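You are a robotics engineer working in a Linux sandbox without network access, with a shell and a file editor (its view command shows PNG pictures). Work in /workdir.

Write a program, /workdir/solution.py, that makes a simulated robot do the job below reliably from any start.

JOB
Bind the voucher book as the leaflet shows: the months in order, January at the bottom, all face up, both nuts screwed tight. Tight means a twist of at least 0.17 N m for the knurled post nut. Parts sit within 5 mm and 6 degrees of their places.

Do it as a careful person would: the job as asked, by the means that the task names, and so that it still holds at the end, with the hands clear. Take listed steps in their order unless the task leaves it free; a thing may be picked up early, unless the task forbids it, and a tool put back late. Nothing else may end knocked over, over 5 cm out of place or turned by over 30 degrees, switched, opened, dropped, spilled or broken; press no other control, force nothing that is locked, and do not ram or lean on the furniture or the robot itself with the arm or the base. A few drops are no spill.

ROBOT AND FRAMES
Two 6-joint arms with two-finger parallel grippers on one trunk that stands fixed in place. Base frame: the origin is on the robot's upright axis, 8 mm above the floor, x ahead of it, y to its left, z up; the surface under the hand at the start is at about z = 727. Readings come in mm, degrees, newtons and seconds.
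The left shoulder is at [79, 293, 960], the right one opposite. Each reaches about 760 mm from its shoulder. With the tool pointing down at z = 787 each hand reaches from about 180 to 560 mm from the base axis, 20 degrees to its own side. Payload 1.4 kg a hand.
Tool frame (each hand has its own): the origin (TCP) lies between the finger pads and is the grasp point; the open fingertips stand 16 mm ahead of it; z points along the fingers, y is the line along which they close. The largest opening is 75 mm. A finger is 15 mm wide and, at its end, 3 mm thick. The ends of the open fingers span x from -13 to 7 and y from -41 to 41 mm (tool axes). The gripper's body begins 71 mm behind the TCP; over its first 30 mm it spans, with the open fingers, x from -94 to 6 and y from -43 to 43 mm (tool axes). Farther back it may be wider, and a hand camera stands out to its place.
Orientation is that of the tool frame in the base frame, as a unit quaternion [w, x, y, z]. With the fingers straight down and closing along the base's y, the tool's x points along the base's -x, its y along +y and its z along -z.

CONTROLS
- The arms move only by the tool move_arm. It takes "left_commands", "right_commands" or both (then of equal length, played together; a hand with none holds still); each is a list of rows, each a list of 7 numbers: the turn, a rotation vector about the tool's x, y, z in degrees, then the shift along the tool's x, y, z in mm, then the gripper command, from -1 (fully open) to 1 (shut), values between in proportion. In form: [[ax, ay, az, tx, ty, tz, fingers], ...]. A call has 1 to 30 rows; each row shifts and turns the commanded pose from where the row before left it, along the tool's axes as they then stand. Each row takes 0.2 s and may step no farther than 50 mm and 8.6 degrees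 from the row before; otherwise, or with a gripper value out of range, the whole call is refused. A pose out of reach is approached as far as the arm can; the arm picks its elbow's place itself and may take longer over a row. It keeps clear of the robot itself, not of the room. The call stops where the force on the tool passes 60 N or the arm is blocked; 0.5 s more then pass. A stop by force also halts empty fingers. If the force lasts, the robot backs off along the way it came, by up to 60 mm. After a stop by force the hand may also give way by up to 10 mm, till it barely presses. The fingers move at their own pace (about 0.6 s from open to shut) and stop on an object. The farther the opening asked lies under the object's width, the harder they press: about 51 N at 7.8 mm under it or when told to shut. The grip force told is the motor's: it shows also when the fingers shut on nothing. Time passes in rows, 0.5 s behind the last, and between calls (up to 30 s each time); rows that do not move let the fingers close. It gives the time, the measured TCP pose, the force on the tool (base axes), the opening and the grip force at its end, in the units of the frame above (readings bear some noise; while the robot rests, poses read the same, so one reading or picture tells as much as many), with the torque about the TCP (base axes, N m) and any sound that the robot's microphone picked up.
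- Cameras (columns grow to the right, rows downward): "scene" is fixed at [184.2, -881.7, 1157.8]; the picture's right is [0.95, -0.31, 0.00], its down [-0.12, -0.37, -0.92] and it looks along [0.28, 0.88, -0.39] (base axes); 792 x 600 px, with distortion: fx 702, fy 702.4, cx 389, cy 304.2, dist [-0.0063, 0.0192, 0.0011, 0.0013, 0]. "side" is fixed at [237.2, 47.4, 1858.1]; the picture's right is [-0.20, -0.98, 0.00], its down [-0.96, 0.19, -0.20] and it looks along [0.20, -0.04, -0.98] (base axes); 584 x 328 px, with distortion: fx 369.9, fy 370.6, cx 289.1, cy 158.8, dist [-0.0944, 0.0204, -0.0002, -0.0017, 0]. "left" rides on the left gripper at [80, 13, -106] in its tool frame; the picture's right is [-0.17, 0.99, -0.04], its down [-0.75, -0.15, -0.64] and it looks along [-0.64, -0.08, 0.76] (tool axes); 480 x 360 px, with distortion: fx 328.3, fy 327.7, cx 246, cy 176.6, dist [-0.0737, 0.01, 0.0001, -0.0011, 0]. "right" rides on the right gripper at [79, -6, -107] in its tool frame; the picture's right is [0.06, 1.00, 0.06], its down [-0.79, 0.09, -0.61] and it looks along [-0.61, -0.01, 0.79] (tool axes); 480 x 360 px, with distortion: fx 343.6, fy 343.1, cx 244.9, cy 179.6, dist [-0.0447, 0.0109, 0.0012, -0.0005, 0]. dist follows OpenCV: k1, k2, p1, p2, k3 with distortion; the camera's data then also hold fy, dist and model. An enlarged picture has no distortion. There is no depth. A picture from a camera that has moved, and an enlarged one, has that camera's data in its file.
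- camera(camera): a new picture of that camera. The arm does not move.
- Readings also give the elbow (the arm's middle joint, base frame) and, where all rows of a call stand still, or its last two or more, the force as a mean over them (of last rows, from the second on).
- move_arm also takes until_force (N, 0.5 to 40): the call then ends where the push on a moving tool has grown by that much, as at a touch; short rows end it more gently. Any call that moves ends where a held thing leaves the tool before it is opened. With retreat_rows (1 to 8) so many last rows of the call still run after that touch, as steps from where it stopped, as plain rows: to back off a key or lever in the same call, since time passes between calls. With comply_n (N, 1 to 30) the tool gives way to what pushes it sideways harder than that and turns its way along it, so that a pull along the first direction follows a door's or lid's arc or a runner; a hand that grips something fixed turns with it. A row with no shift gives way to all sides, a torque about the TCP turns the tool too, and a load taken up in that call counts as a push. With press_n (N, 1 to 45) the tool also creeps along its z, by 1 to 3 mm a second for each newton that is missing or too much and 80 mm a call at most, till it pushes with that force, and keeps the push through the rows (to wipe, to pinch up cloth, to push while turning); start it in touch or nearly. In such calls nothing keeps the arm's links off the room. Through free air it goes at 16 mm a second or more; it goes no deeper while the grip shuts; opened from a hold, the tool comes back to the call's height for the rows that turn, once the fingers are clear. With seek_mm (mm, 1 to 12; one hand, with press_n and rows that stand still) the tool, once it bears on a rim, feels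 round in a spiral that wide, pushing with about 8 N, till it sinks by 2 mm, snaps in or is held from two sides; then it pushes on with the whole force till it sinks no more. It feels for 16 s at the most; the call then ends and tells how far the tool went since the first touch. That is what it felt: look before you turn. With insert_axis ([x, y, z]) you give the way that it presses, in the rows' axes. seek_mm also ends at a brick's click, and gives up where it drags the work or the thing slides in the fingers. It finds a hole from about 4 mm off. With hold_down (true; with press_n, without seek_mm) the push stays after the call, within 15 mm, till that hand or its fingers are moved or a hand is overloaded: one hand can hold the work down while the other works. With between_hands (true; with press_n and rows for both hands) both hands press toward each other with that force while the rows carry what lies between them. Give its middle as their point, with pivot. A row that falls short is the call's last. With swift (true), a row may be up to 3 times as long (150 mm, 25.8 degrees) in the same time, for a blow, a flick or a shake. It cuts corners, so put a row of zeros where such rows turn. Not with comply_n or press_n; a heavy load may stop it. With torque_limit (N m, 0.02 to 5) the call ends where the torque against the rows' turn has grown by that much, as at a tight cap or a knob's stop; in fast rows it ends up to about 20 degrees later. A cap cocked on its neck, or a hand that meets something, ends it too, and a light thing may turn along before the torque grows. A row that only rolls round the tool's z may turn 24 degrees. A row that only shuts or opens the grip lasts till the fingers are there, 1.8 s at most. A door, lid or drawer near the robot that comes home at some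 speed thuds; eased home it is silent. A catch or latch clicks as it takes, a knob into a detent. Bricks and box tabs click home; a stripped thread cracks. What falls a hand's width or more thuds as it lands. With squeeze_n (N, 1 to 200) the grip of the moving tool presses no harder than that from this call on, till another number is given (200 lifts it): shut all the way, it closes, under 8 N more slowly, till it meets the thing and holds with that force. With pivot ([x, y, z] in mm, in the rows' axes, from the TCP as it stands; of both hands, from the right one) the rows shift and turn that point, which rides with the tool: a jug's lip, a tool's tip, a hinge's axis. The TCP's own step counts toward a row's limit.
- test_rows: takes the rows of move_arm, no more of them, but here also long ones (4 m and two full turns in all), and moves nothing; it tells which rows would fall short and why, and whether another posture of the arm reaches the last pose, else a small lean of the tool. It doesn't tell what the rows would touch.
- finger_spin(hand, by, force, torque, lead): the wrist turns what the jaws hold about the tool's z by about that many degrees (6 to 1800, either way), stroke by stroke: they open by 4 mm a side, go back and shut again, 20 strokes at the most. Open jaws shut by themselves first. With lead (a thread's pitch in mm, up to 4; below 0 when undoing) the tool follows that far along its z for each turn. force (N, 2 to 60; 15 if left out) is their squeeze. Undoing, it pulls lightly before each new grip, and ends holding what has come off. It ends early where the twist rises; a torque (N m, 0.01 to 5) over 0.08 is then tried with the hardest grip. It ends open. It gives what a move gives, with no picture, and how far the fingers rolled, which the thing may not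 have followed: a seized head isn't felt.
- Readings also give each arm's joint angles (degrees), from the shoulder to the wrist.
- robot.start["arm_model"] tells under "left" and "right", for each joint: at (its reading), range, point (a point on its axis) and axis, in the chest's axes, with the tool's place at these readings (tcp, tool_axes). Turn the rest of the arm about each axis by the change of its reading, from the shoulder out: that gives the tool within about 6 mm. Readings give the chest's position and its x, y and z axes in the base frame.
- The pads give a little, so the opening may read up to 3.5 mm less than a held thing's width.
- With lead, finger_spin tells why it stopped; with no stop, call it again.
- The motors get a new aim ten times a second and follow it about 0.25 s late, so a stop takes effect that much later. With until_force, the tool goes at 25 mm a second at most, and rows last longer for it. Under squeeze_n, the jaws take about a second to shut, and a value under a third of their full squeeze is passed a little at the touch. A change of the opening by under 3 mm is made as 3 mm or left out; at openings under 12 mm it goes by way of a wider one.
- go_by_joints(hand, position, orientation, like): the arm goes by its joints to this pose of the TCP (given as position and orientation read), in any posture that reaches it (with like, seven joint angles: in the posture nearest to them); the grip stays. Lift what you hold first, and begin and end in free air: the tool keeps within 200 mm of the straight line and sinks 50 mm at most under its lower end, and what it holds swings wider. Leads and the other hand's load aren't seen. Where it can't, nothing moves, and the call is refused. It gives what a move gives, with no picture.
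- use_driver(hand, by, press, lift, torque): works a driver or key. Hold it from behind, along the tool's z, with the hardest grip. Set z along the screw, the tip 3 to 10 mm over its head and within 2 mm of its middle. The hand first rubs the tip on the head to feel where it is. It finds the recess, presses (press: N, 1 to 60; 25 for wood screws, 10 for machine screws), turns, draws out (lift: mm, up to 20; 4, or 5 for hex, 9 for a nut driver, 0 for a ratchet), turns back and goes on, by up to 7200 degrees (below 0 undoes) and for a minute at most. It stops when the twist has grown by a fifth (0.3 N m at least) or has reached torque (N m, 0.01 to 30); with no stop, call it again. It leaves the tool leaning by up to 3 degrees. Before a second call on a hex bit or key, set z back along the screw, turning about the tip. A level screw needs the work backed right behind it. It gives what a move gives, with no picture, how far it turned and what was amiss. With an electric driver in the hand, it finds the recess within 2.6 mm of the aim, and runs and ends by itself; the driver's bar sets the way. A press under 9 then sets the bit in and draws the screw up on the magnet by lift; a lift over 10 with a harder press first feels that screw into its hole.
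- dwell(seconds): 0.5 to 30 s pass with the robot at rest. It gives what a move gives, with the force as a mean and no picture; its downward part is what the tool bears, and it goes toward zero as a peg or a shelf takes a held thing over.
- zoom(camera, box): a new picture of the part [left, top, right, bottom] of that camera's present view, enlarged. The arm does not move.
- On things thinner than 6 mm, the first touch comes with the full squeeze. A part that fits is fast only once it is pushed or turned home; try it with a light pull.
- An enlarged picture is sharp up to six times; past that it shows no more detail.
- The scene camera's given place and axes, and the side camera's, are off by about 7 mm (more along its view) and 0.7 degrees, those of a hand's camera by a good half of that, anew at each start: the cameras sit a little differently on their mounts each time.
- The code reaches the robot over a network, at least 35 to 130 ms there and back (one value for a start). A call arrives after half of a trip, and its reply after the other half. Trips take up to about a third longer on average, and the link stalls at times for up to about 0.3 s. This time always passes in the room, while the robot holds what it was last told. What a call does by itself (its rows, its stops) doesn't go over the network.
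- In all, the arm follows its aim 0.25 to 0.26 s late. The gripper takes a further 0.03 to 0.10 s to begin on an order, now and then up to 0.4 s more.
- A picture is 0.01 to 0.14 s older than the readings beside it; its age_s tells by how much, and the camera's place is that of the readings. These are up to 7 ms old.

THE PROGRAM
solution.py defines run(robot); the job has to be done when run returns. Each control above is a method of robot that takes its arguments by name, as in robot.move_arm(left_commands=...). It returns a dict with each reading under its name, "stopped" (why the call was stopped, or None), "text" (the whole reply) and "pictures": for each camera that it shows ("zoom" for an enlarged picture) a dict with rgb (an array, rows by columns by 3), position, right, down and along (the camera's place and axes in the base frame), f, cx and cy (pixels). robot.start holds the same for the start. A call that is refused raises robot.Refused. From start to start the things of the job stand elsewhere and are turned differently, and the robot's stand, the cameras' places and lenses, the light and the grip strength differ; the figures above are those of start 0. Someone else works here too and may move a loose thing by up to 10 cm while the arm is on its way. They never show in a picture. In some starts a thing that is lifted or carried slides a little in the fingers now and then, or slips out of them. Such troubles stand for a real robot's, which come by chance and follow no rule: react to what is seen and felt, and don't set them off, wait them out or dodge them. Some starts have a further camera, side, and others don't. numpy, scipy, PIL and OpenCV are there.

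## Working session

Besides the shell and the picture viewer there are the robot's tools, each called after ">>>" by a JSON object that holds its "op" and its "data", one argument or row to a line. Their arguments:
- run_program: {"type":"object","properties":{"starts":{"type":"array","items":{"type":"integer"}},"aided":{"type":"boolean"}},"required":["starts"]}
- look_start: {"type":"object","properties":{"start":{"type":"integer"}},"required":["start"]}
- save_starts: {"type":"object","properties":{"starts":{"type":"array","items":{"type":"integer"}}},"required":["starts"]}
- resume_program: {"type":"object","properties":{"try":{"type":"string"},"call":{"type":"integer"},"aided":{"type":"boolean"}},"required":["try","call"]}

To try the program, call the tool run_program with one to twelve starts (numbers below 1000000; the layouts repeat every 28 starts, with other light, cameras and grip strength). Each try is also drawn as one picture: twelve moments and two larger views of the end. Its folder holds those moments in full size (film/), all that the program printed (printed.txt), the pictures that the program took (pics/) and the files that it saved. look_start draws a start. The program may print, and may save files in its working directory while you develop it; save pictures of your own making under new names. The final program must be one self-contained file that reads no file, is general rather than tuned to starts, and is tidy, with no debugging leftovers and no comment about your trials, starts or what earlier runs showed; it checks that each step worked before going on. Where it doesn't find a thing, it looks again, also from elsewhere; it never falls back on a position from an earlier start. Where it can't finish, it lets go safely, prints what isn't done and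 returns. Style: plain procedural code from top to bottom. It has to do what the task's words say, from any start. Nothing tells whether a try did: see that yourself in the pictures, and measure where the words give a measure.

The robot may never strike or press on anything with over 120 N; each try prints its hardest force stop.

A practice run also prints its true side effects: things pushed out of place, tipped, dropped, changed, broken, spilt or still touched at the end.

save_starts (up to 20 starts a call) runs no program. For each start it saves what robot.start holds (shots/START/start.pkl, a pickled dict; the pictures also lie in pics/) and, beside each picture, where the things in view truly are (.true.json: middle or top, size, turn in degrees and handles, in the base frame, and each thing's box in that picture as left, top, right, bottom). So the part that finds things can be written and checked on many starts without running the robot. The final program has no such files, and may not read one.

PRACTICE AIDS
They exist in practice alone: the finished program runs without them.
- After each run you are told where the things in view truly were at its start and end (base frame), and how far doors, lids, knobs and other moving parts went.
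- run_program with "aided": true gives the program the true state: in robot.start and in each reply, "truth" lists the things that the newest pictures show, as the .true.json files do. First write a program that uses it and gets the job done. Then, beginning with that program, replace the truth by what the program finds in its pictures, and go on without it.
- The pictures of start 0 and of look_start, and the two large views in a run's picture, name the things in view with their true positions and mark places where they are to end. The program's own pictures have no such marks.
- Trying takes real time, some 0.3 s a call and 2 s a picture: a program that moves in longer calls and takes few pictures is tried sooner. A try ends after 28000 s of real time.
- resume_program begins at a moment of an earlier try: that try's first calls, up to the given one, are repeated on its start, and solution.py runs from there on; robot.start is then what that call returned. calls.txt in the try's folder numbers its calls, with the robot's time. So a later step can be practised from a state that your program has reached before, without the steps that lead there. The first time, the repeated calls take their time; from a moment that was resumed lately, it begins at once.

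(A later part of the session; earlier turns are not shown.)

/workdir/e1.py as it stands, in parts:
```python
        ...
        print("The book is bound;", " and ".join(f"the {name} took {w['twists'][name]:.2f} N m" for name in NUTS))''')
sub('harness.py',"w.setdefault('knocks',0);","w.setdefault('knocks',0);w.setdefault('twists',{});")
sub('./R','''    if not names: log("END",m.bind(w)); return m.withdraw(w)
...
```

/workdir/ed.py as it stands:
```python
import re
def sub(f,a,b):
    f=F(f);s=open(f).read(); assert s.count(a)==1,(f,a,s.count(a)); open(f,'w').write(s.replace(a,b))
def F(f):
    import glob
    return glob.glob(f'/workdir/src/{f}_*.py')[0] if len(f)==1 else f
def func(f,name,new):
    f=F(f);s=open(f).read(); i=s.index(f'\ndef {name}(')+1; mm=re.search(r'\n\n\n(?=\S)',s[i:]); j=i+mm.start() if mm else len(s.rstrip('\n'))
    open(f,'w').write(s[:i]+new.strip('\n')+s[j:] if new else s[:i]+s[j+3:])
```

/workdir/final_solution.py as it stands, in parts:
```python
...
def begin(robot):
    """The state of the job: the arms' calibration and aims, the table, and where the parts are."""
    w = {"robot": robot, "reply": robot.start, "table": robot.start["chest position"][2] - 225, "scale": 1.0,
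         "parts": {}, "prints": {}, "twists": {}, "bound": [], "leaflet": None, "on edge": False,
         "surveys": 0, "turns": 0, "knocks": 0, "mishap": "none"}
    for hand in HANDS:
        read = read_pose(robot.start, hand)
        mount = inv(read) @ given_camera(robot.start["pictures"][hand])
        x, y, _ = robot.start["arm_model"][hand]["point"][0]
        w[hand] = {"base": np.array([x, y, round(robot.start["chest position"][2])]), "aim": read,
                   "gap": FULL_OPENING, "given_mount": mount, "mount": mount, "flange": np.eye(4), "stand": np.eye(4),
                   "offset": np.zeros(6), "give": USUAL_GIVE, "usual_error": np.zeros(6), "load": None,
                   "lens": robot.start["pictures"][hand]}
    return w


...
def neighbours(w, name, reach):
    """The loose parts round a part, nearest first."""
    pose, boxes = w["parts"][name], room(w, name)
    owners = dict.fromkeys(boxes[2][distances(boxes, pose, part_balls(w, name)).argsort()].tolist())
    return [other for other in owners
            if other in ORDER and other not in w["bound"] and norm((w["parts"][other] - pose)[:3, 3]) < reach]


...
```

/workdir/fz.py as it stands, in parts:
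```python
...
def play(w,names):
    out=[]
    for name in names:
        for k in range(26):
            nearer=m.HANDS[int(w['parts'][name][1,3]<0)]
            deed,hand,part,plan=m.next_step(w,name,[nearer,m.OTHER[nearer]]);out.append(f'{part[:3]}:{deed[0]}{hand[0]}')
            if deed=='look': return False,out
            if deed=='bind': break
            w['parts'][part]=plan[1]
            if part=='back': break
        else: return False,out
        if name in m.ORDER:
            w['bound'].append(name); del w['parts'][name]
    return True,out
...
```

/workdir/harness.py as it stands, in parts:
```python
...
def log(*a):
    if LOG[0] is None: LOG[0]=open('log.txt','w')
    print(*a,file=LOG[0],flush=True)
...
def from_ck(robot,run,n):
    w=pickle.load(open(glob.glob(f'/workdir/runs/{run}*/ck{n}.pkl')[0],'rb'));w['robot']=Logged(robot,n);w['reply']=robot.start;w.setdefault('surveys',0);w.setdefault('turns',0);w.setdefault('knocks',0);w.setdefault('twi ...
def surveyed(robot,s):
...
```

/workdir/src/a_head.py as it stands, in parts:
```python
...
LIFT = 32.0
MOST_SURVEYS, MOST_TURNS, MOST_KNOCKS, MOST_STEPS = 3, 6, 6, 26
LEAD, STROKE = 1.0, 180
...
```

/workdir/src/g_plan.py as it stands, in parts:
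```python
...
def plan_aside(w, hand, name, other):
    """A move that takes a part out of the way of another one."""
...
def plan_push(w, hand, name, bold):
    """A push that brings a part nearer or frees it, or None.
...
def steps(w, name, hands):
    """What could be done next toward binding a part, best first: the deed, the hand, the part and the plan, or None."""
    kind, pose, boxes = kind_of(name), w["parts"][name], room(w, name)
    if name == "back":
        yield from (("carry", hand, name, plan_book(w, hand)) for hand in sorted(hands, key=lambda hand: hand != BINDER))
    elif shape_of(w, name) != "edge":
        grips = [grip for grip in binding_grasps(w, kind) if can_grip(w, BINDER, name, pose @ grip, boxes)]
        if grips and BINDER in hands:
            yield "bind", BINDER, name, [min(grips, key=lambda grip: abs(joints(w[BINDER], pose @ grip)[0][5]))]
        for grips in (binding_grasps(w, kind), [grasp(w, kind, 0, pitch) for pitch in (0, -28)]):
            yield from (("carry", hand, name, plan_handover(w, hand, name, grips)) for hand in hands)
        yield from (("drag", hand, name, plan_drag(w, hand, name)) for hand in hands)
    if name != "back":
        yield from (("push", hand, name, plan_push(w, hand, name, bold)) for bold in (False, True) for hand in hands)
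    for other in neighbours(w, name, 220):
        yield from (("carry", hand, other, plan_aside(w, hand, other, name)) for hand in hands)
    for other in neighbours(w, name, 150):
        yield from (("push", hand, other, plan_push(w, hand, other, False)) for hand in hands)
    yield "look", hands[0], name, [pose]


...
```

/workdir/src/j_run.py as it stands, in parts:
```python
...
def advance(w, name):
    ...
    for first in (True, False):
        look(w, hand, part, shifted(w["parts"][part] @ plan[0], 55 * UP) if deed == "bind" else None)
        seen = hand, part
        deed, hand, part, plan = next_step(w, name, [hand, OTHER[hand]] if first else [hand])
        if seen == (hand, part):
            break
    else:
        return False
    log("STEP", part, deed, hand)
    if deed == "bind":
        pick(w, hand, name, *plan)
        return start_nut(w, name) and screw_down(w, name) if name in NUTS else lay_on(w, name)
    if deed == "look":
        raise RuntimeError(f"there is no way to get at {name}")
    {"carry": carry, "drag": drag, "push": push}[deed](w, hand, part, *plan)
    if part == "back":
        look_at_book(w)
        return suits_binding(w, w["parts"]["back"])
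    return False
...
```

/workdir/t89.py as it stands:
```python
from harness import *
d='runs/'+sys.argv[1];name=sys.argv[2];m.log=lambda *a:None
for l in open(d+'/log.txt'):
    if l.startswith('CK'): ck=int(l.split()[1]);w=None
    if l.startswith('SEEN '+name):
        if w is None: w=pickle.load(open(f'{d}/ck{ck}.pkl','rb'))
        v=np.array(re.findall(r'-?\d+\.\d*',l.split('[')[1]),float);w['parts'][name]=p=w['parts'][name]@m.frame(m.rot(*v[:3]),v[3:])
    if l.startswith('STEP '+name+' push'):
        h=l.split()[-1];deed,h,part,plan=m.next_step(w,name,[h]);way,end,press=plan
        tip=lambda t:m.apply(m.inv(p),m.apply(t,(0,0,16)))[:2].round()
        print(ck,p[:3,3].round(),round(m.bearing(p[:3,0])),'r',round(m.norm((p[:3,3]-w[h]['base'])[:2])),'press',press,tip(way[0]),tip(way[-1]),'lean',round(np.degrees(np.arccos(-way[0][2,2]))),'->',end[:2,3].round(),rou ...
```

```bash
cd /workdir && python - <<'E'
from ed import *
sub('g','''    if name != "back":
        yield from (("push", hand, name, plan_push(w, hand, name, bold)) for bold in (False, True) for hand in hands)
''','''    # Where many pushes haven't freed a part, its neighbours are in the way.
    for other in neighbours(w, name, 160 * (w["steps"].count(("push", name)) > 4)):
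        yield from (("carry", hand, other, plan_aside(w, hand, other, name)) for hand in hands)
    if name != "back":
        yield from (("push", hand, name, plan_push(w, hand, name, bold)) for bold in (False, True) for hand in hands)
''')
sub('j','''    log("STEP", part, deed, hand)
''','''    log("STEP", part, deed, hand)
    w["steps"].append((deed, part))
''')
sub('d','"bound": [],','"bound": [], "steps": [],')
sub('a','3, 6, 6, 26','3, 6, 6, 30')
sub('harness.py',"w.setdefault('knocks',0);","w.setdefault('knocks',0);w.setdefault('steps',[]);")
sub('fz.py',"    out=[]\n","    out=[];w.setdefault('steps',[])\n")
sub('fz.py',"            if deed=='look'","            w['steps'].append((deed,part))\n            if deed=='look'")
sub('t89.py',"'rb'))\n","'rb'));w.setdefault('steps',[])\n")
E
tail -5 runs/054_start29/log.txt | cut -c1-250; ls -la --time-style=full-iso runs/054_start29 | grep -v "ck" ; ls -lt --time-style=full-iso runs/054_start29/p | head -8 | cut -c30-;  grep -v "^  #" runs/054_start29/log.txt | sed -n "/^CK.*bar/,/^CK.*first/p" | cut -c1-110
```

```text
  #1295 t=2066.9 move_arm l n=10 {'swift': True} p=[263.7, 2.5, 863.3] F=[2.2, -2.9, 0.0] M=[0.02, 0.02, -0.03] gap=39.1 grip=0.1  
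  #1296 camera {'camera': 'left'}
  #1297 zoom {'camera': 'left', 'box': [208, 129, 328, 219]}
NUT 0.83 [ 3.67  0.8  -0.05] [-0.54  0.21  4.61]
GAP -1.4
total 55716
drwxr-xr-x   5 agent agent    4096 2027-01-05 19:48:02.677541062 +0000 .
drwxr-xr-x 108 agent agent    4096 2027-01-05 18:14:08.839320038 +0000 ..
drwxr-xr-x   2 agent agent   69632 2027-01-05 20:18:21.073813453 +0000 .link
-rw-r--r--   1 agent agent  153297 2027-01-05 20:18:21.069459400 +0000 log.txt
drwxr-xr-x   2 agent agent   12288 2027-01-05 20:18:21.045459401 +0000 p
drwxr-xr-x   2 agent agent   20480 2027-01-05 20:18:21.032517669 +0000 pics
-rw-r--r--   1 agent agent       0 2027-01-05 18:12:02.387545862 +0000 printed.txt
-rw-r--r--   1 agent agent     105 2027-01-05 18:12:01.971426460 +0000 solution.py

79 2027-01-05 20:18:21.047046426 +0000 1297.pkl
67 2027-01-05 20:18:20.494223946 +0000 1296.pkl
79 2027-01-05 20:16:25.381977673 +0000 1293.pkl
67 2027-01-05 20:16:24.876035993 +0000 1292.pkl
79 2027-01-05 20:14:19.820176217 +0000 1289.pkl
67 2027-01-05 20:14:19.277388332 +0000 1288.pkl
79 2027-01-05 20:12:39.966598467 +0000 1285.pkl
CK 853 ('bar',) 2224
SEEN bar bar 0.84 [-0.04 -0.79 -0.37 -0.35 -1.23 -1.2 ]
STEP bar push left
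CK 872 ('bar',) 2256
SEEN bar bar 0.79 [ -0.26  -2.01 -16.51  -7.38   1.26  -1.37]
STEP bar carry left
STRADDLE [ 0.6   0.17 -0.83]
GRIP bar left 15.9 26.1 [ 1.78 -0.02  0.03] 0.0
CK 883 ('bar',) 2274
SEEN bar bar 0.75 [ 0.    2.31  0.66 -1.14  0.    0.52]
STEP bar bind left
STRADDLE [1.52 0.65 0.58]
GRIP bar left 15.1 25.7 [1.33 1.31 0.33] 0.42
HELD 0.85 [-0.   -4.78 -0.07  0.71 -0.03 -5.29]
HELD 0.68 [ 0.01  4.21 -0.66  1.36 -0.26  1.17]
TIPS [-0.32  0.64 -0.48  0.96] [0.81 0.75] 79.8
OVER [0.3  0.54 3.68 0.09 0.67 3.24]
HELD 0.82 [-0.    0.64  0.19 -0.13  0.03  2.19]
DOWN [-0.02  1.56 -1.71  0.47  1.26 -2.41]
HELD 0.84 [-0.05 -5.02  0.41 -0.    0.34  4.7 ]
DEEP [ -0.49   0.71 -11.78   0.65   0.36  -5.14]
HELD 0.8 [-0.07  5.37 -0.59 -0.49 -0.45 -5.69]
TIPS [0.16 0.16 0.16 0.32] [0.81 0.71] 79.9
OVER [ 0.44 -0.13  3.37  0.3  -0.05  3.28]
HELD 0.85 [-0.   -0.26  0.91 -0.04  0.8  -0.07]
DOWN [-0.22  1.13 -5.51  1.19  0.28 -5.28]
HELD 0.84 [ 0.04 -4.51 -0.39  0.34 -0.39  6.23]
DEEP [ -1.98   0.28 -10.4   -1.54   0.28  -4.47]
HELD 0.88 [-0.    4.04 -0.43 -0.89 -0.34 -6.61]
TIPS [-0.    0.8   0.16  0.32] [0.81 0.71] 80.3
OVER [0.5  0.09 4.06 0.2  0.27 3.77]
HELD 0.88 [-0.08 -1.25  0.62  0.04  0.51  2.66]
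DOWN [-0.83  0.02 -4.35  0.43 -0.7  -2.75]
HELD 0.85 [ 0.01 -5.98 -0.16 -0.13 -0.15  5.48]
DEEP [ -1.75   0.12 -12.41  -1.1    0.27  -3.99]
HELD 0.81 [-0.08  6.95 -0.69 -0.76 -0.4  -8.48]
TIPS [-0.48  0.48 -0.    0.48] [0.8  0.71] 79.7
OVER [-0.32  0.63  3.38 -0.2   0.56  3.42]
HELD 0.88 [-0.11 -1.75  0.96 -0.17  0.6   3.05]
DOWN [-0.88  0.   -4.27  0.63 -0.84 -1.83]
HELD 0.91 [-0.01 -5.29 -0.31  0.46 -0.24  6.68]
DEEP [ -1.96  -0.65 -11.11  -1.76  -0.38  -3.96]
BOOK 0.99 [-0.07  0.07 -0.17  0.01  0.1  -4.16]
CK 948 ('bar',) 2821
SEEN bar bar 0.82 [-0.01  6.15  0.03 -1.33  0.05  0.43]
SEEN second nut nut 0.67 [ 0.   -0.   -0.    0.74  3.12 -1.15]
STEP bar bind left
STRADDLE [0.74 0.06 2.75]
GRIP bar left 15.1 26.4 [0.74 0.25 2.57] 0.42
HELD 0.84 [-0.01 -8.01  0.1   0.05 -0.03 -5.82]
HELD 0.67 [ 0.    5.68 -0.55  1.73 -0.34  1.73]
TIPS [-0.48  0.16 -0.32 -0.16] [0.8  0.72] 80.2
OVER [ 0.44 -0.24  4.02  0.19 -0.09  3.9 ]
HELD 0.85 [-0.07 -3.58  0.61 -0.33  0.62  2.21]
DOWN [-0.35  0.12 -4.79  0.42 -0.18 -0.16]
HELD 0.71 [-0.08  4.07 -0.71  0.22 -0.59 -1.95]
TIPS [0.32 0.16 0.32 0.16] [0.81 0.72] 80.0
OVER [ 0.01 -0.31  3.15 -0.16 -0.2   3.02]
HELD 0.8 [-0.01 -1.88  0.5   0.43  0.49  2.82]
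DOWN [-1.08  0.   -4.13 -0.29 -0.42 -1.64]
HELD 0.86 [ 0.03 -7.86 -0.27 -0.89 -0.12  5.38]
DEEP [ -0.76   0.33 -11.48  -0.37   0.9   -1.24]
HELD 0.79 [-0.06  7.72 -0.53 -1.35 -0.31 -8.75]
TIPS [0.48 0.96 0.8  0.96] [0.8  0.68] 79.8
OVER [-0.96  0.81  2.15 -0.8   0.72  2.1 ]
HELD 0.88 [0.1  4.   0.74 0.2  0.5  3.77]
DOWN [-0.38  0.86  1.3   0.84  0.36 -3.94]
HELD 0.81 [ 0.01 -6.05 -0.44 -0.62 -0.17 -4.56]
TIPS [-0.32 -0.8  -0.48 -0.8 ] [0.82 0.76] 80.1
OVER [-0.24 -0.05  3.54 -0.46  0.08  3.73]
HELD 0.86 [-0.03 -2.93  0.19  1.24  0.    6.58]
DOWN [-0.16 -0.43 -1.09  0.7  -0.84  2.58]
BOOK 0.99 [ 0.07 -0.07 -0.22 -0.67 -0.5  -4.82]
CK 1009 ('bar',) 3124
SEEN bar bar 0.76 [ 0.   -0.76  0.1  -2.02 -0.01  0.7 ]
SEEN second nut nut 0.68 [ 0.    0.    0.   -0.44  0.44 -0.84]
STEP bar bind left
STRADDLE [0.11 0.14 1.09]
GRIP bar left 15.1 28.1 [ 0.79 -0.33  1.25] 0.42
HELD 0.8 [-0.05  2.22  0.49  0.17  0.09 -3.31]
HELD 0.81 [-0.01 -1.52 -0.93 -0.65 -0.57  0.13]
TIPS [-0.   -1.44 -0.16 -1.76] [0.81 0.75] 80.4
OVER [ 1.37 -0.53  4.39  1.04 -0.32  4.27]
HELD 0.92 [-0.    2.07  0.94  0.62  0.79  2.37]
DOWN [-0.05  0.6  -0.25  1.2  -0.07 -3.22]
HELD 0.68 [-0.    0.05 -1.17  0.05 -0.79 -1.6 ]
TIPS [-0.    0.16  0.16  0.16] [0.82 0.7 ] 79.9
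OVER [-0.09  0.66  3.9  -0.06  0.65  3.69]
HELD 0.81 [-0.04  1.62  0.17  0.29  0.11  1.51]
DOWN [-0.58  0.83 -2.39 -0.05  0.56 -4.75]
HELD 0.84 [-0.01  3.58  0.99  0.92  0.68  1.93]
DEEP [ -0.73   1.17  -8.15   0.68   0.55 -13.41]
HELD 0.69 [ 0.14 -5.4  -1.08 -1.42 -0.69 -3.  ]
TIPS [-0.16 -1.28 -0.32 -1.28] [0.7  0.71] 80.1
OVER [-0.57  0.81  3.15 -0.75  0.92  3.19]
HELD 0.81 [-0.01 12.54 -0.11  0.43 -0.08 -4.95]
DOWN [ -0.4    1.83  -0.03   0.67   3.56 -17.56]
HELD 0.78 [ -0.06 -13.59   0.61  -0.96   0.15   3.22]
TIPS [0.32 0.64 0.64 0.96] [0.75 0.72] 79.5
OVER [-1.29  0.5   3.   -1.08  0.38  3.27]
HELD 0.81 [-0.   -0.35  0.22 -0.24  0.19  0.5 ]
DOWN [ 2.74  3.21 -0.57  2.37  3.45 -1.86]
BOOK 0.99 [ 0.25 -0.09 -0.24 -0.87 -0.32 -3.67]
CK 1071 ('bar',) 3442
SEEN bar bar 0.93 [ 0.   -0.32  0.15 -1.92  3.29 -1.03]
SEEN second nut nut 0.84 [ 0.    0.    0.    1.57 -2.56  0.13]
STEP bar bind left
STRADDLE [1.47 0.85 2.71]
GRIP bar left 15.1 27.7 [1.44 3.15 2.66] 0.42
HELD 0.76 [ 0.04  6.47  0.33  1.84  0.15 -9.57]
HELD 0.64 [-0.08 11.67 -0.79 -0.72 -0.58 -5.14]
TIPS [-0.32 -0.16 -0.16 -0.48] [0.74 0.69] 80.2
OVER [ 0.12 -0.11  4.36  0.22 -0.17  4.77]
HELD 0.66 [ 0.04 -4.45 -0.34 -0.62 -0.09  6.21]
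DOWN [ 0.59  0.71 -1.09  0.35  1.12  4.76]
HELD 0.74 [ -0.05 -15.48   0.46  -1.06   0.22   3.86]
TIPS [-0.96 -0.96 -0.8  -0.64] [0.77 0.69] 79.6
OVER [-0.84  1.02  2.79 -0.62  0.89  2.85]
HELD 0.84 [ 0.03 -0.07 -0.24  0.47  0.    4.79]
DOWN [ 0.24  0.14 -0.42  0.06  0.24 -0.61]
HELD 0.88 [ 0.    2.56  0.01 -0.05  0.08 -3.02]
TIPS [ 0.96  0.48  0.48 -0.  ] [0.81 0.72] 80.7
OVER [ 0.97 -0.06  4.52  0.65  0.14  3.92]
HELD 0.86 [0.01 0.88 0.8  0.12 0.59 0.66]
DOWN [-0.18  0.94 -5.    0.91  0.3  -5.8 ]
HELD 0.83 [-0.    2.89  0.19  0.89  0.03  1.22]
DEEP [ -0.73   0.54  -9.83   0.28   0.08 -14.07]
SEEN bar bar 0.85 [-0.    5.57 -0.56 -0.68 -0.33  3.16]
HEIGHTS [ 7.19 -0.58]
CK 1119 ('bar',) 3661
SEEN bar bar 0.88 [ 0.03 -6.53  0.14  1.31  0.93 -4.53]
HEIGHTS [-2.21 -0.87]
CK 1122 ('first nut',) 3669
```

```bash
cd /workdir && for d in runs/054_start*; do python - $d <<'E'
import sys,glob,os
d=sys.argv[1]
f=sorted((int(os.path.basename(x)[:-4]),os.path.getmtime(x)) for x in glob.glob(d+'/p/*.pkl'))
print(d[5:],[round(b[1]-a[1]) for a,b in zip(f,f[1:]) if b[0]-a[0]==3 and b[1]-a[1]>15][-26:])
E
done; ./P 054_start29 883-948 6 320
```

```text
054_start29 [84, 75, 91, 98, 144, 117, 109, 117, 156, 117, 139, 141, 133, 98, 118, 118, 120, 138, 109, 113, 113, 112, 108, 99, 125, 115]
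054_start59 [30, 31, 30, 31, 33, 35, 30, 31, 31, 29, 34, 29, 32, 35, 36, 38, 37, 36, 36, 34, 31, 33, 33, 33, 35, 35]
054_start60 []
054_start62 [108, 125, 116, 109, 128, 126, 105, 119, 128, 62, 259, 193, 202, 183, 199, 200, 171, 109, 112, 45]
054_start63 [48, 51, 52, 56, 46, 52, 49, 54, 42, 50, 57, 33, 62, 58, 56, 52, 65, 60, 55, 57, 52, 57, 56, 59, 60, 38]
054_start66 [15]
054_start67 [82, 65, 72, 72, 61, 65, 67, 66, 59, 66, 72, 95, 94, 92, 99, 84, 84, 84, 82, 78, 85, 90, 78, 87]
054_start68 [106, 87, 100, 103, 117, 104, 110, 105, 92, 99, 83, 95, 88, 83, 82, 87, 130, 159, 128, 130, 121, 121, 135, 117, 131, 141]
054_start69 [94, 102, 91, 85, 101, 113, 97, 88, 81, 90, 104, 93, 109, 119, 96, 94, 129, 183, 162, 156, 142, 182]
054_start71 [555, 66, 70, 105, 70, 98, 98, 86, 85, 93, 87, 81, 47, 86, 77, 85, 90, 92, 92, 88, 107, 130, 113, 132]
054_start73 [47, 38, 46, 52, 48, 45, 42, 52, 54, 55, 42, 57, 48, 46, 54, 56, 47, 44, 50, 51, 46, 48, 57, 48, 47, 54]
054_start75 [114, 98, 92, 108, 115, 112, 114, 105, 127, 106, 61, 278, 253, 251, 223, 219, 169, 164, 104, 122, 123, 72]
```

View /workdir/v/a.jpg

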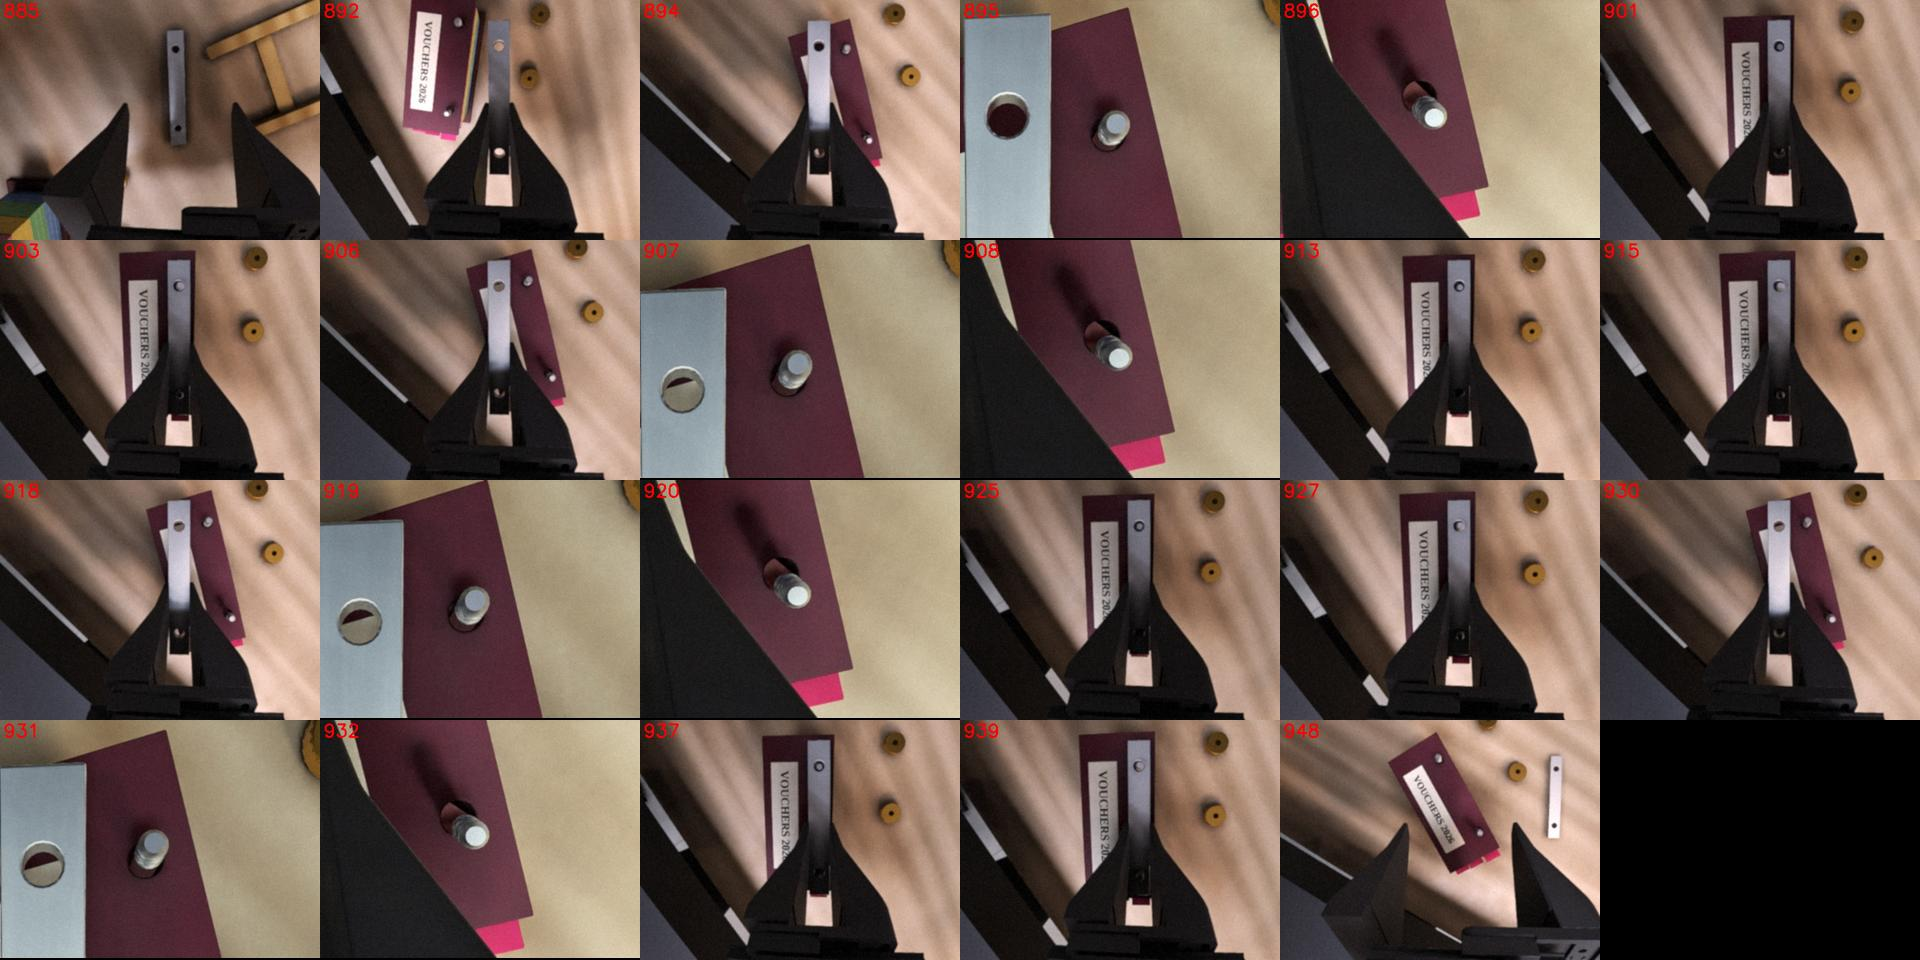

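```bash
cd /workdir && wc -l src/*.py && cat src/i_act.py
```

```text
  200 src/a_head.py
   92 src/b_motion.py
  309 src/c_vision.py
  139 src/d_survey.py
  127 src/e_parts.py
  108 src/f_room.py
  277 src/g_plan.py
  169 src/h_look.py
  276 src/i_act.py
  161 src/ii_nuts.py
  128 src/j_run.py
 1986 total

# ---------------------------------------------------------------- moving parts on the table

def width_of(w, name):
    return (5.7 if name == "back" else SIZE[kind_of(name)][1]) * w["scale"]


def holds(w, hand, name):
    return -5.5 < opening(w, hand) - width_of(w, name) < 3 and w["reply"][hand + "_finger_force"] > 1.0


def bear(w, hand, least, most):
    """Moves the tool up or down till it presses on what is under it with between least and most newtons."""
    for _ in range(5):
        force = w["reply"][hand + "_wrist_force"][2]
        if least <= force <= most:
            return
        straight(w, hand, shifted(aimed(w, hand), np.clip((force - (least + most) / 2) / 3.5, -5, 4) * UP))


def straddle(w, hand, name, grip):
    """Lowers the open fingers round a part till they barely touch; tells whether they got down beside it."""
    kind, tool = kind_of(name), w["parts"][name] @ grip
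    travel(w, hand, shifted(tool, LIFT * UP), spread(w, kind))
    straight(w, hand, shifted(tool, 14 * UP))
    trim(w, hand)
    straight(w, hand, shifted(tool, -DIG[kind] * UP), 6)
    bear(w, hand, -3, 3.2)
    log("STRADDLE", (here(w, hand) - tool)[:3, 3])
    return (here(w, hand) - tool)[2, 3] < 6


def line_up(w, hand, name):
    """Corrects a part's pose by a look from the hand that hovers over it."""
    picture, kind, last = snap(w, hand), kind_of(name), w["parts"][name]
    yaws = bearing(last[:3, 0]) + np.arange(-9, 10, 3)
    guesses = [pose for lift in (0, 5) for _, pose in search([picture], kind, w["scale"], last[:3, 3] + lift * UP, 30, yaws)]
    best = max((fit([picture], kind, w["scale"], pose, 2, 5) for pose in guesses + [last]), key=lambda result: result["score"])
    log("LINE UP", round(best["score"], 2), round(best["seen"], 2), (best["pose"] - last)[:3, 3])
    if best["score"] > 0.62:
        w["parts"][name] = levelled(best["pose"], best["pose"][2, 3])


def take(w, hand, name, grip):
    """Grips a part lightly."""
    arm, kind, width = w[hand], kind_of(name), width_of(w, name)
    if not straddle(w, hand, name, grip):
        rise(w, hand, 24)
        line_up(w, hand, name)
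        straddle(w, hand, name, grip)
    fingers(w, hand, max(0, width - BITE[kind]), squeeze_n=SQUEEZE[kind])
    log("GRIP", name, hand, round(opening(w, hand) / w["scale"], 1), w["reply"][hand + "_finger_force"], (here(w, hand) - w["parts"][name] @ grip)[:3, 3], round(grip[2, 0], 2))
    for share in (0.65, 0.55, 0.45):
        if kind not in PRINTED or abs(opening(w, hand) - width) < 1.3:
            break
        bowed = opening(w, hand) < width
        fingers(w, hand, width + 5, squeeze_n=15)
        fingers(w, hand, width - BITE[kind], squeeze_n=SQUEEZE[kind] * (share if bowed else 1.5))
        log("GRIP AGAIN", round(opening(w, hand) / w["scale"], 1), w["reply"][hand + "_finger_force"])
    if not holds(w, hand, name):
        raise RuntimeError(f"the fingers missed {name}")
    arm.update(load=name, held=inv(grip))


def pick(w, hand, name, grip):
    take(w, hand, name, grip)
    over_posts = post_tips(w)[0, 2] + 20 - w["parts"][name][2, 3]
    among_posts = name != "back" and by_the_posts(w, w["parts"][name], 60)
    straight(w, hand, shifted(w["parts"][name] @ grip, max(LIFT, over_posts * among_posts) * UP), 12)


def let_go(w, hand):
    """Opens the fingers and notes where that leaves the part."""
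    arm, name = w[hand], w[hand]["load"]
    w["parts"][name], arm["load"] = levelled(here(w, hand) @ arm["held"], resting(w, kind_of(name))), None
    fingers(w, hand, spread(w, kind_of(name)))


def rise(w, hand, height=LIFT):
    straight(w, hand, raised(w[hand], aimed(w, hand), aimed(w, hand)[2, 3] + height), 20)


def put(w, hand, spot):
    tool = spot @ inv(w[hand]["held"])
    travel(w, hand, shifted(tool, LIFT * UP))
    straight(w, hand, tool, 8)
    let_go(w, hand)
    rise(w, hand)


def carry(w, hand, name, grip, spot):
    pick(w, hand, name, grip)
    put(w, hand, spot)


def drag(w, hand, name, grip, spot):
    take(w, hand, name, grip)
    straight(w, hand, shifted(spot @ grip, 3 * UP), 10)
    let_go(w, hand)
    rise(w, hand)


def push(w, hand, name, way, end, press):
    most = 4 + press
    fingers(w, hand, 0, squeeze_n=200)
    travel(w, hand, shifted(way[0], LIFT * UP))
    straight(w, hand, shifted(way[0], 14 * UP))
    trim(w, hand)
    w["parts"][name] = end
    straight(w, hand, shifted(way[0], -press * UP), 6)
    for pose in way[1:]:
        straight(w, hand, shifted(pose, -press * UP), 6)
        trim(w, hand, 0.3, (1, 1, 0))
        # Leaning fingers that are pushed tip first can wedge on the table.
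        press -= max(0, w["reply"][hand + "_wrist_force"][2] - most) / 2
    straight(w, hand, shifted(way[-1], 0.5 * (way[-2] - way[-1])[:3, 3] + 6 * UP))
    rise(w, hand)
    trim(w, hand)


# ---------------------------------------------------------------- binding

def see_load(w):
    """Measures how the part sits in the binding hand."""
    arm, picture = w[BINDER], snap(w, BINDER)
    kind, results = kind_of(arm["load"]), []
    for slide, turn in ((0, 0), (-7, 0), (7, 0), (0, 12), (0, -12), (-14, 0), (14, 0)):
        result = {"pose": picture["tool"] @ arm["held"] @ frame(rot(y=turn), (slide, 0, 0))}
        for _ in range(2):
            result = fit([picture], kind, w["scale"], result["pose"], 4, 4)
        results.append((min(result["score"], result["groups"][4:].max()), result["pose"]))
        if results[-1][0] > 0.85:
            break
    score, pose = max(results, key=lambda rated: rated[0])
    log("HELD", round(score, 2), difference(picture["tool"] @ arm["held"], pose))
    if score < 0.6:
        raise RuntimeError(f"{arm['load']} sits badly in the fingers")
    arm["held"] = inv(picture["tool"]) @ pose
    return picture


def post_tips(w):
    return apply(w["parts"]["back"], POSTS * w["scale"])


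def seat(w, kind, height):
    """The pose of a part whose holes are in line with the posts, with its underside at a height over their tips."""
    book, scale = w["parts"]["back"], w["scale"]
    return book @ frame(None, (0, (POSTS[0, 1] - HOLES[kind][0][1]) * scale, (POSTS[0, 2] + SIZE[kind][2]) * scale + height))


def peek_pose(w):
    """The pose nearest to threading from which both tips show past the fingers and the held part."""
    arm, name = w[BINDER], w[BINDER]["load"]
    free = free_view(arm["lens"], arm["mount"], opening(w, BINDER))
    for low, high in blocks(w, name):
        box = apply(inv(arm["mount"]) @ arm["held"], np.array(list(itertools.product(*zip(low, high)))) * w["scale"])
        cv2.fillConvexPoly(free, cv2.convexHull(pixels(arm["lens"], box).round().astype(np.int32)), 0)
    rings = np.array([tip + 7 * rot(z=angle)[:, 0] for tip in post_tips(w) for angle in range(0, 360, 45)])
    steps = [hinge("z", turn, (x, y, 0)) for turn in range(-25, 11, 5) for x in range(-60, 61, 6) for y in range(-70, 31, 5)]
    for step in sorted(steps, key=lambda step: norm(apply(step, POSTS) - POSTS).sum()):
        tool = seat(w, kind_of(name), 12) @ step @ inv(arm["held"])
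        if sample(free, pixels(arm["lens"], apply(inv(tool @ arm["mount"]), rings))).min() > 0.9 and slack(arm, tool) > 0:
            return tool
    raise RuntimeError("the posts can't be seen past the part")


def close_up(w, picture, point):
    """An enlarged picture round a point that the binding hand's camera sees."""
    half = np.array([60, 45])
    middle = np.clip(project(picture, point), half, picture["rgb"].shape[1::-1] - half)
    return snap(w, BINDER, (*middle - half, *middle + half))


def see_tips(w, picture):
    """Corrects the book's pose from the tips of its posts; their spacing tells how far away they are."""
    found = [find_tip(close_up(w, picture, guess), guess, w["scale"]) for guess in post_tips(w)]
    (near, far), scores = zip(*found)
    eye, stretch = picture["camera"][:3, 3], norm(POSTS[1] - POSTS[0]) * w["scale"] / norm(far - near)
    log("TIPS", np.array([near, far] - post_tips(w))[:, :2].ravel(), np.array(scores), round(80 / stretch, 1))
    if min(scores) < 0.27 or abs(stretch - 1) > 0.035:
        return False
    middle = eye + stretch * ((near + far) / 2 - eye)
    w["parts"]["back"] = hinge("z", bearing(far - near), middle) @ frame(None, -POSTS.mean(0) * w["scale"])
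    return True


def hole_offsets(w):
    """Where the lower ends of the held part's holes are, from the tips of the posts."""
    holes = hole_points(w, kind_of(w[BINDER]["load"]), 1)
    return apply(here(w, BINDER) @ w[BINDER]["held"], holes) - post_tips(w)


def feel_down(w, tool, depth, radius):
    """Lowers the tool in small circles, so that a hole that is a little off finds its post."""
    circles = [shifted(tool, radius * math.sin(math.pi * share) ** 0.5 * rot(z=900 * share)[:, 0] - depth * share * UP)
               for share in np.linspace(0.05, 0.999, 18)]
    follow(w, BINDER, circles)


def thread(w, name):
    """Brings the holes of the held part over both posts; tells whether that worked."""
    arm, kind = w[BINDER], kind_of(name)
    travel(w, BINDER, shifted(peek_pose(w), 16 * UP))
    for retry in range(4):
        if retry == 0:
            see_load(w)
        straight(w, BINDER, peek_pose(w), 15)
        trim(w, BINDER)
        if not see_tips(w, see_load(w)):
            return False
        for height in (8, 5, 3):
            straight(w, BINDER, seat(w, kind, height) @ inv(arm["held"]), 15)
            trim(w, BINDER, 0.5)
        log("OVER", hole_offsets(w).ravel())
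        feel_down(w, seat(w, kind, 2) @ inv(arm["held"]), 7, 1.2 + 0.5 * retry)
        see_load(w)
        log("DOWN", hole_offsets(w).ravel())
        if hole_offsets(w)[:, 2].max() < -1.5:
            feel_down(w, seat(w, kind, -5) @ inv(arm["held"]), 9, 0.8)
            see_load(w)
            log("DEEP", hole_offsets(w).ravel())
            if hole_offsets(w)[:, 2].max() < -9.5:
                return True
        straight(w, BINDER, shifted(aimed(w, BINDER), (12 - hole_offsets(w)[:, 2].min()) * UP), 5)
    return False


def height_on_posts(w, name):
    """How far over its place on the stack a part is, at each of its holes; None if it isn't on both posts."""
    kind = kind_of(name)
    holes = apply(inv(w["parts"]["back"]) @ w["parts"][name], np.pad(HOLES[kind], ((0, 0), (0, 1))) * w["scale"]) / w["scale"]
    holes = holes[holes[:, 0].argsort()] - SIZE[kind][2] * UP
    if norm((holes - POSTS)[:, :2]).max() > 7:
        return None
    return holes[:, 2] - stack_height(w)


def in_place(w, name):
    heights = height_on_posts(w, name)
    log("HEIGHTS", heights)
    return heights is not None and heights.mean() < 3.5 and heights.max() < 6


def press_down(w, name):
    """Pushes a part that hangs on the posts down with the shut fingers, beginning at its higher end."""
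    book, scale, heights = w["parts"]["back"], w["scale"], height_on_posts(w, name)
    top = POSTS[heights.argmax()] * (0.6, 1, 1) + 20 * UP
    bottom = (0, POSTS[0, 1], max(stack_height(w) + SIZE[kind_of(name)][2] - 2, POSTS[0, 2] - 62))
    ways = [[book @ tool_pose(np.multiply(point, scale), heading) @ frame(None, (0, 0, -16)) for point in (top, bottom)]
            for heading in (-90, 90)]
    start, end = max(ways, key=lambda way: slack(w[BINDER], way[0]))
    use(w, BINDER)
    fingers(w, BINDER, 0, squeeze_n=200)
    travel(w, BINDER, start)
    w["parts"][name] = shifted(w["parts"][name], -heights.mean() * scale * UP)
    straight(w, BINDER, end, 5, until_force=35)
    straight(w, BINDER, shifted(end, (start[2, 3] - end[2, 3]) * UP))


def lay_on(w, name):
    """Threads the held part, leads it down the posts, lets go and tells whether it lies on the stack."""
    arm, kind = w[BINDER], kind_of(name)
    if not thread(w, name):
        free_hands(w)
        look_at_book(w)
        return False
    room_left = (POSTS[0, 2] - stack_height(w)) * w["scale"]
    depth = min(room_left - 2, 60)
    # A part that slips here is on the posts already and is best left to slide down them.
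    attempt(w, straight, BINDER, seat(w, kind, -depth) @ inv(arm["held"]), 6)
    let_go(w, BINDER)
    w["parts"][name] = seat(w, kind, -room_left)
    rise(w, BINDER, depth + 24)
    return recognise(w, snap(w, BINDER), name, 14, 6) and in_place(w, name)
```

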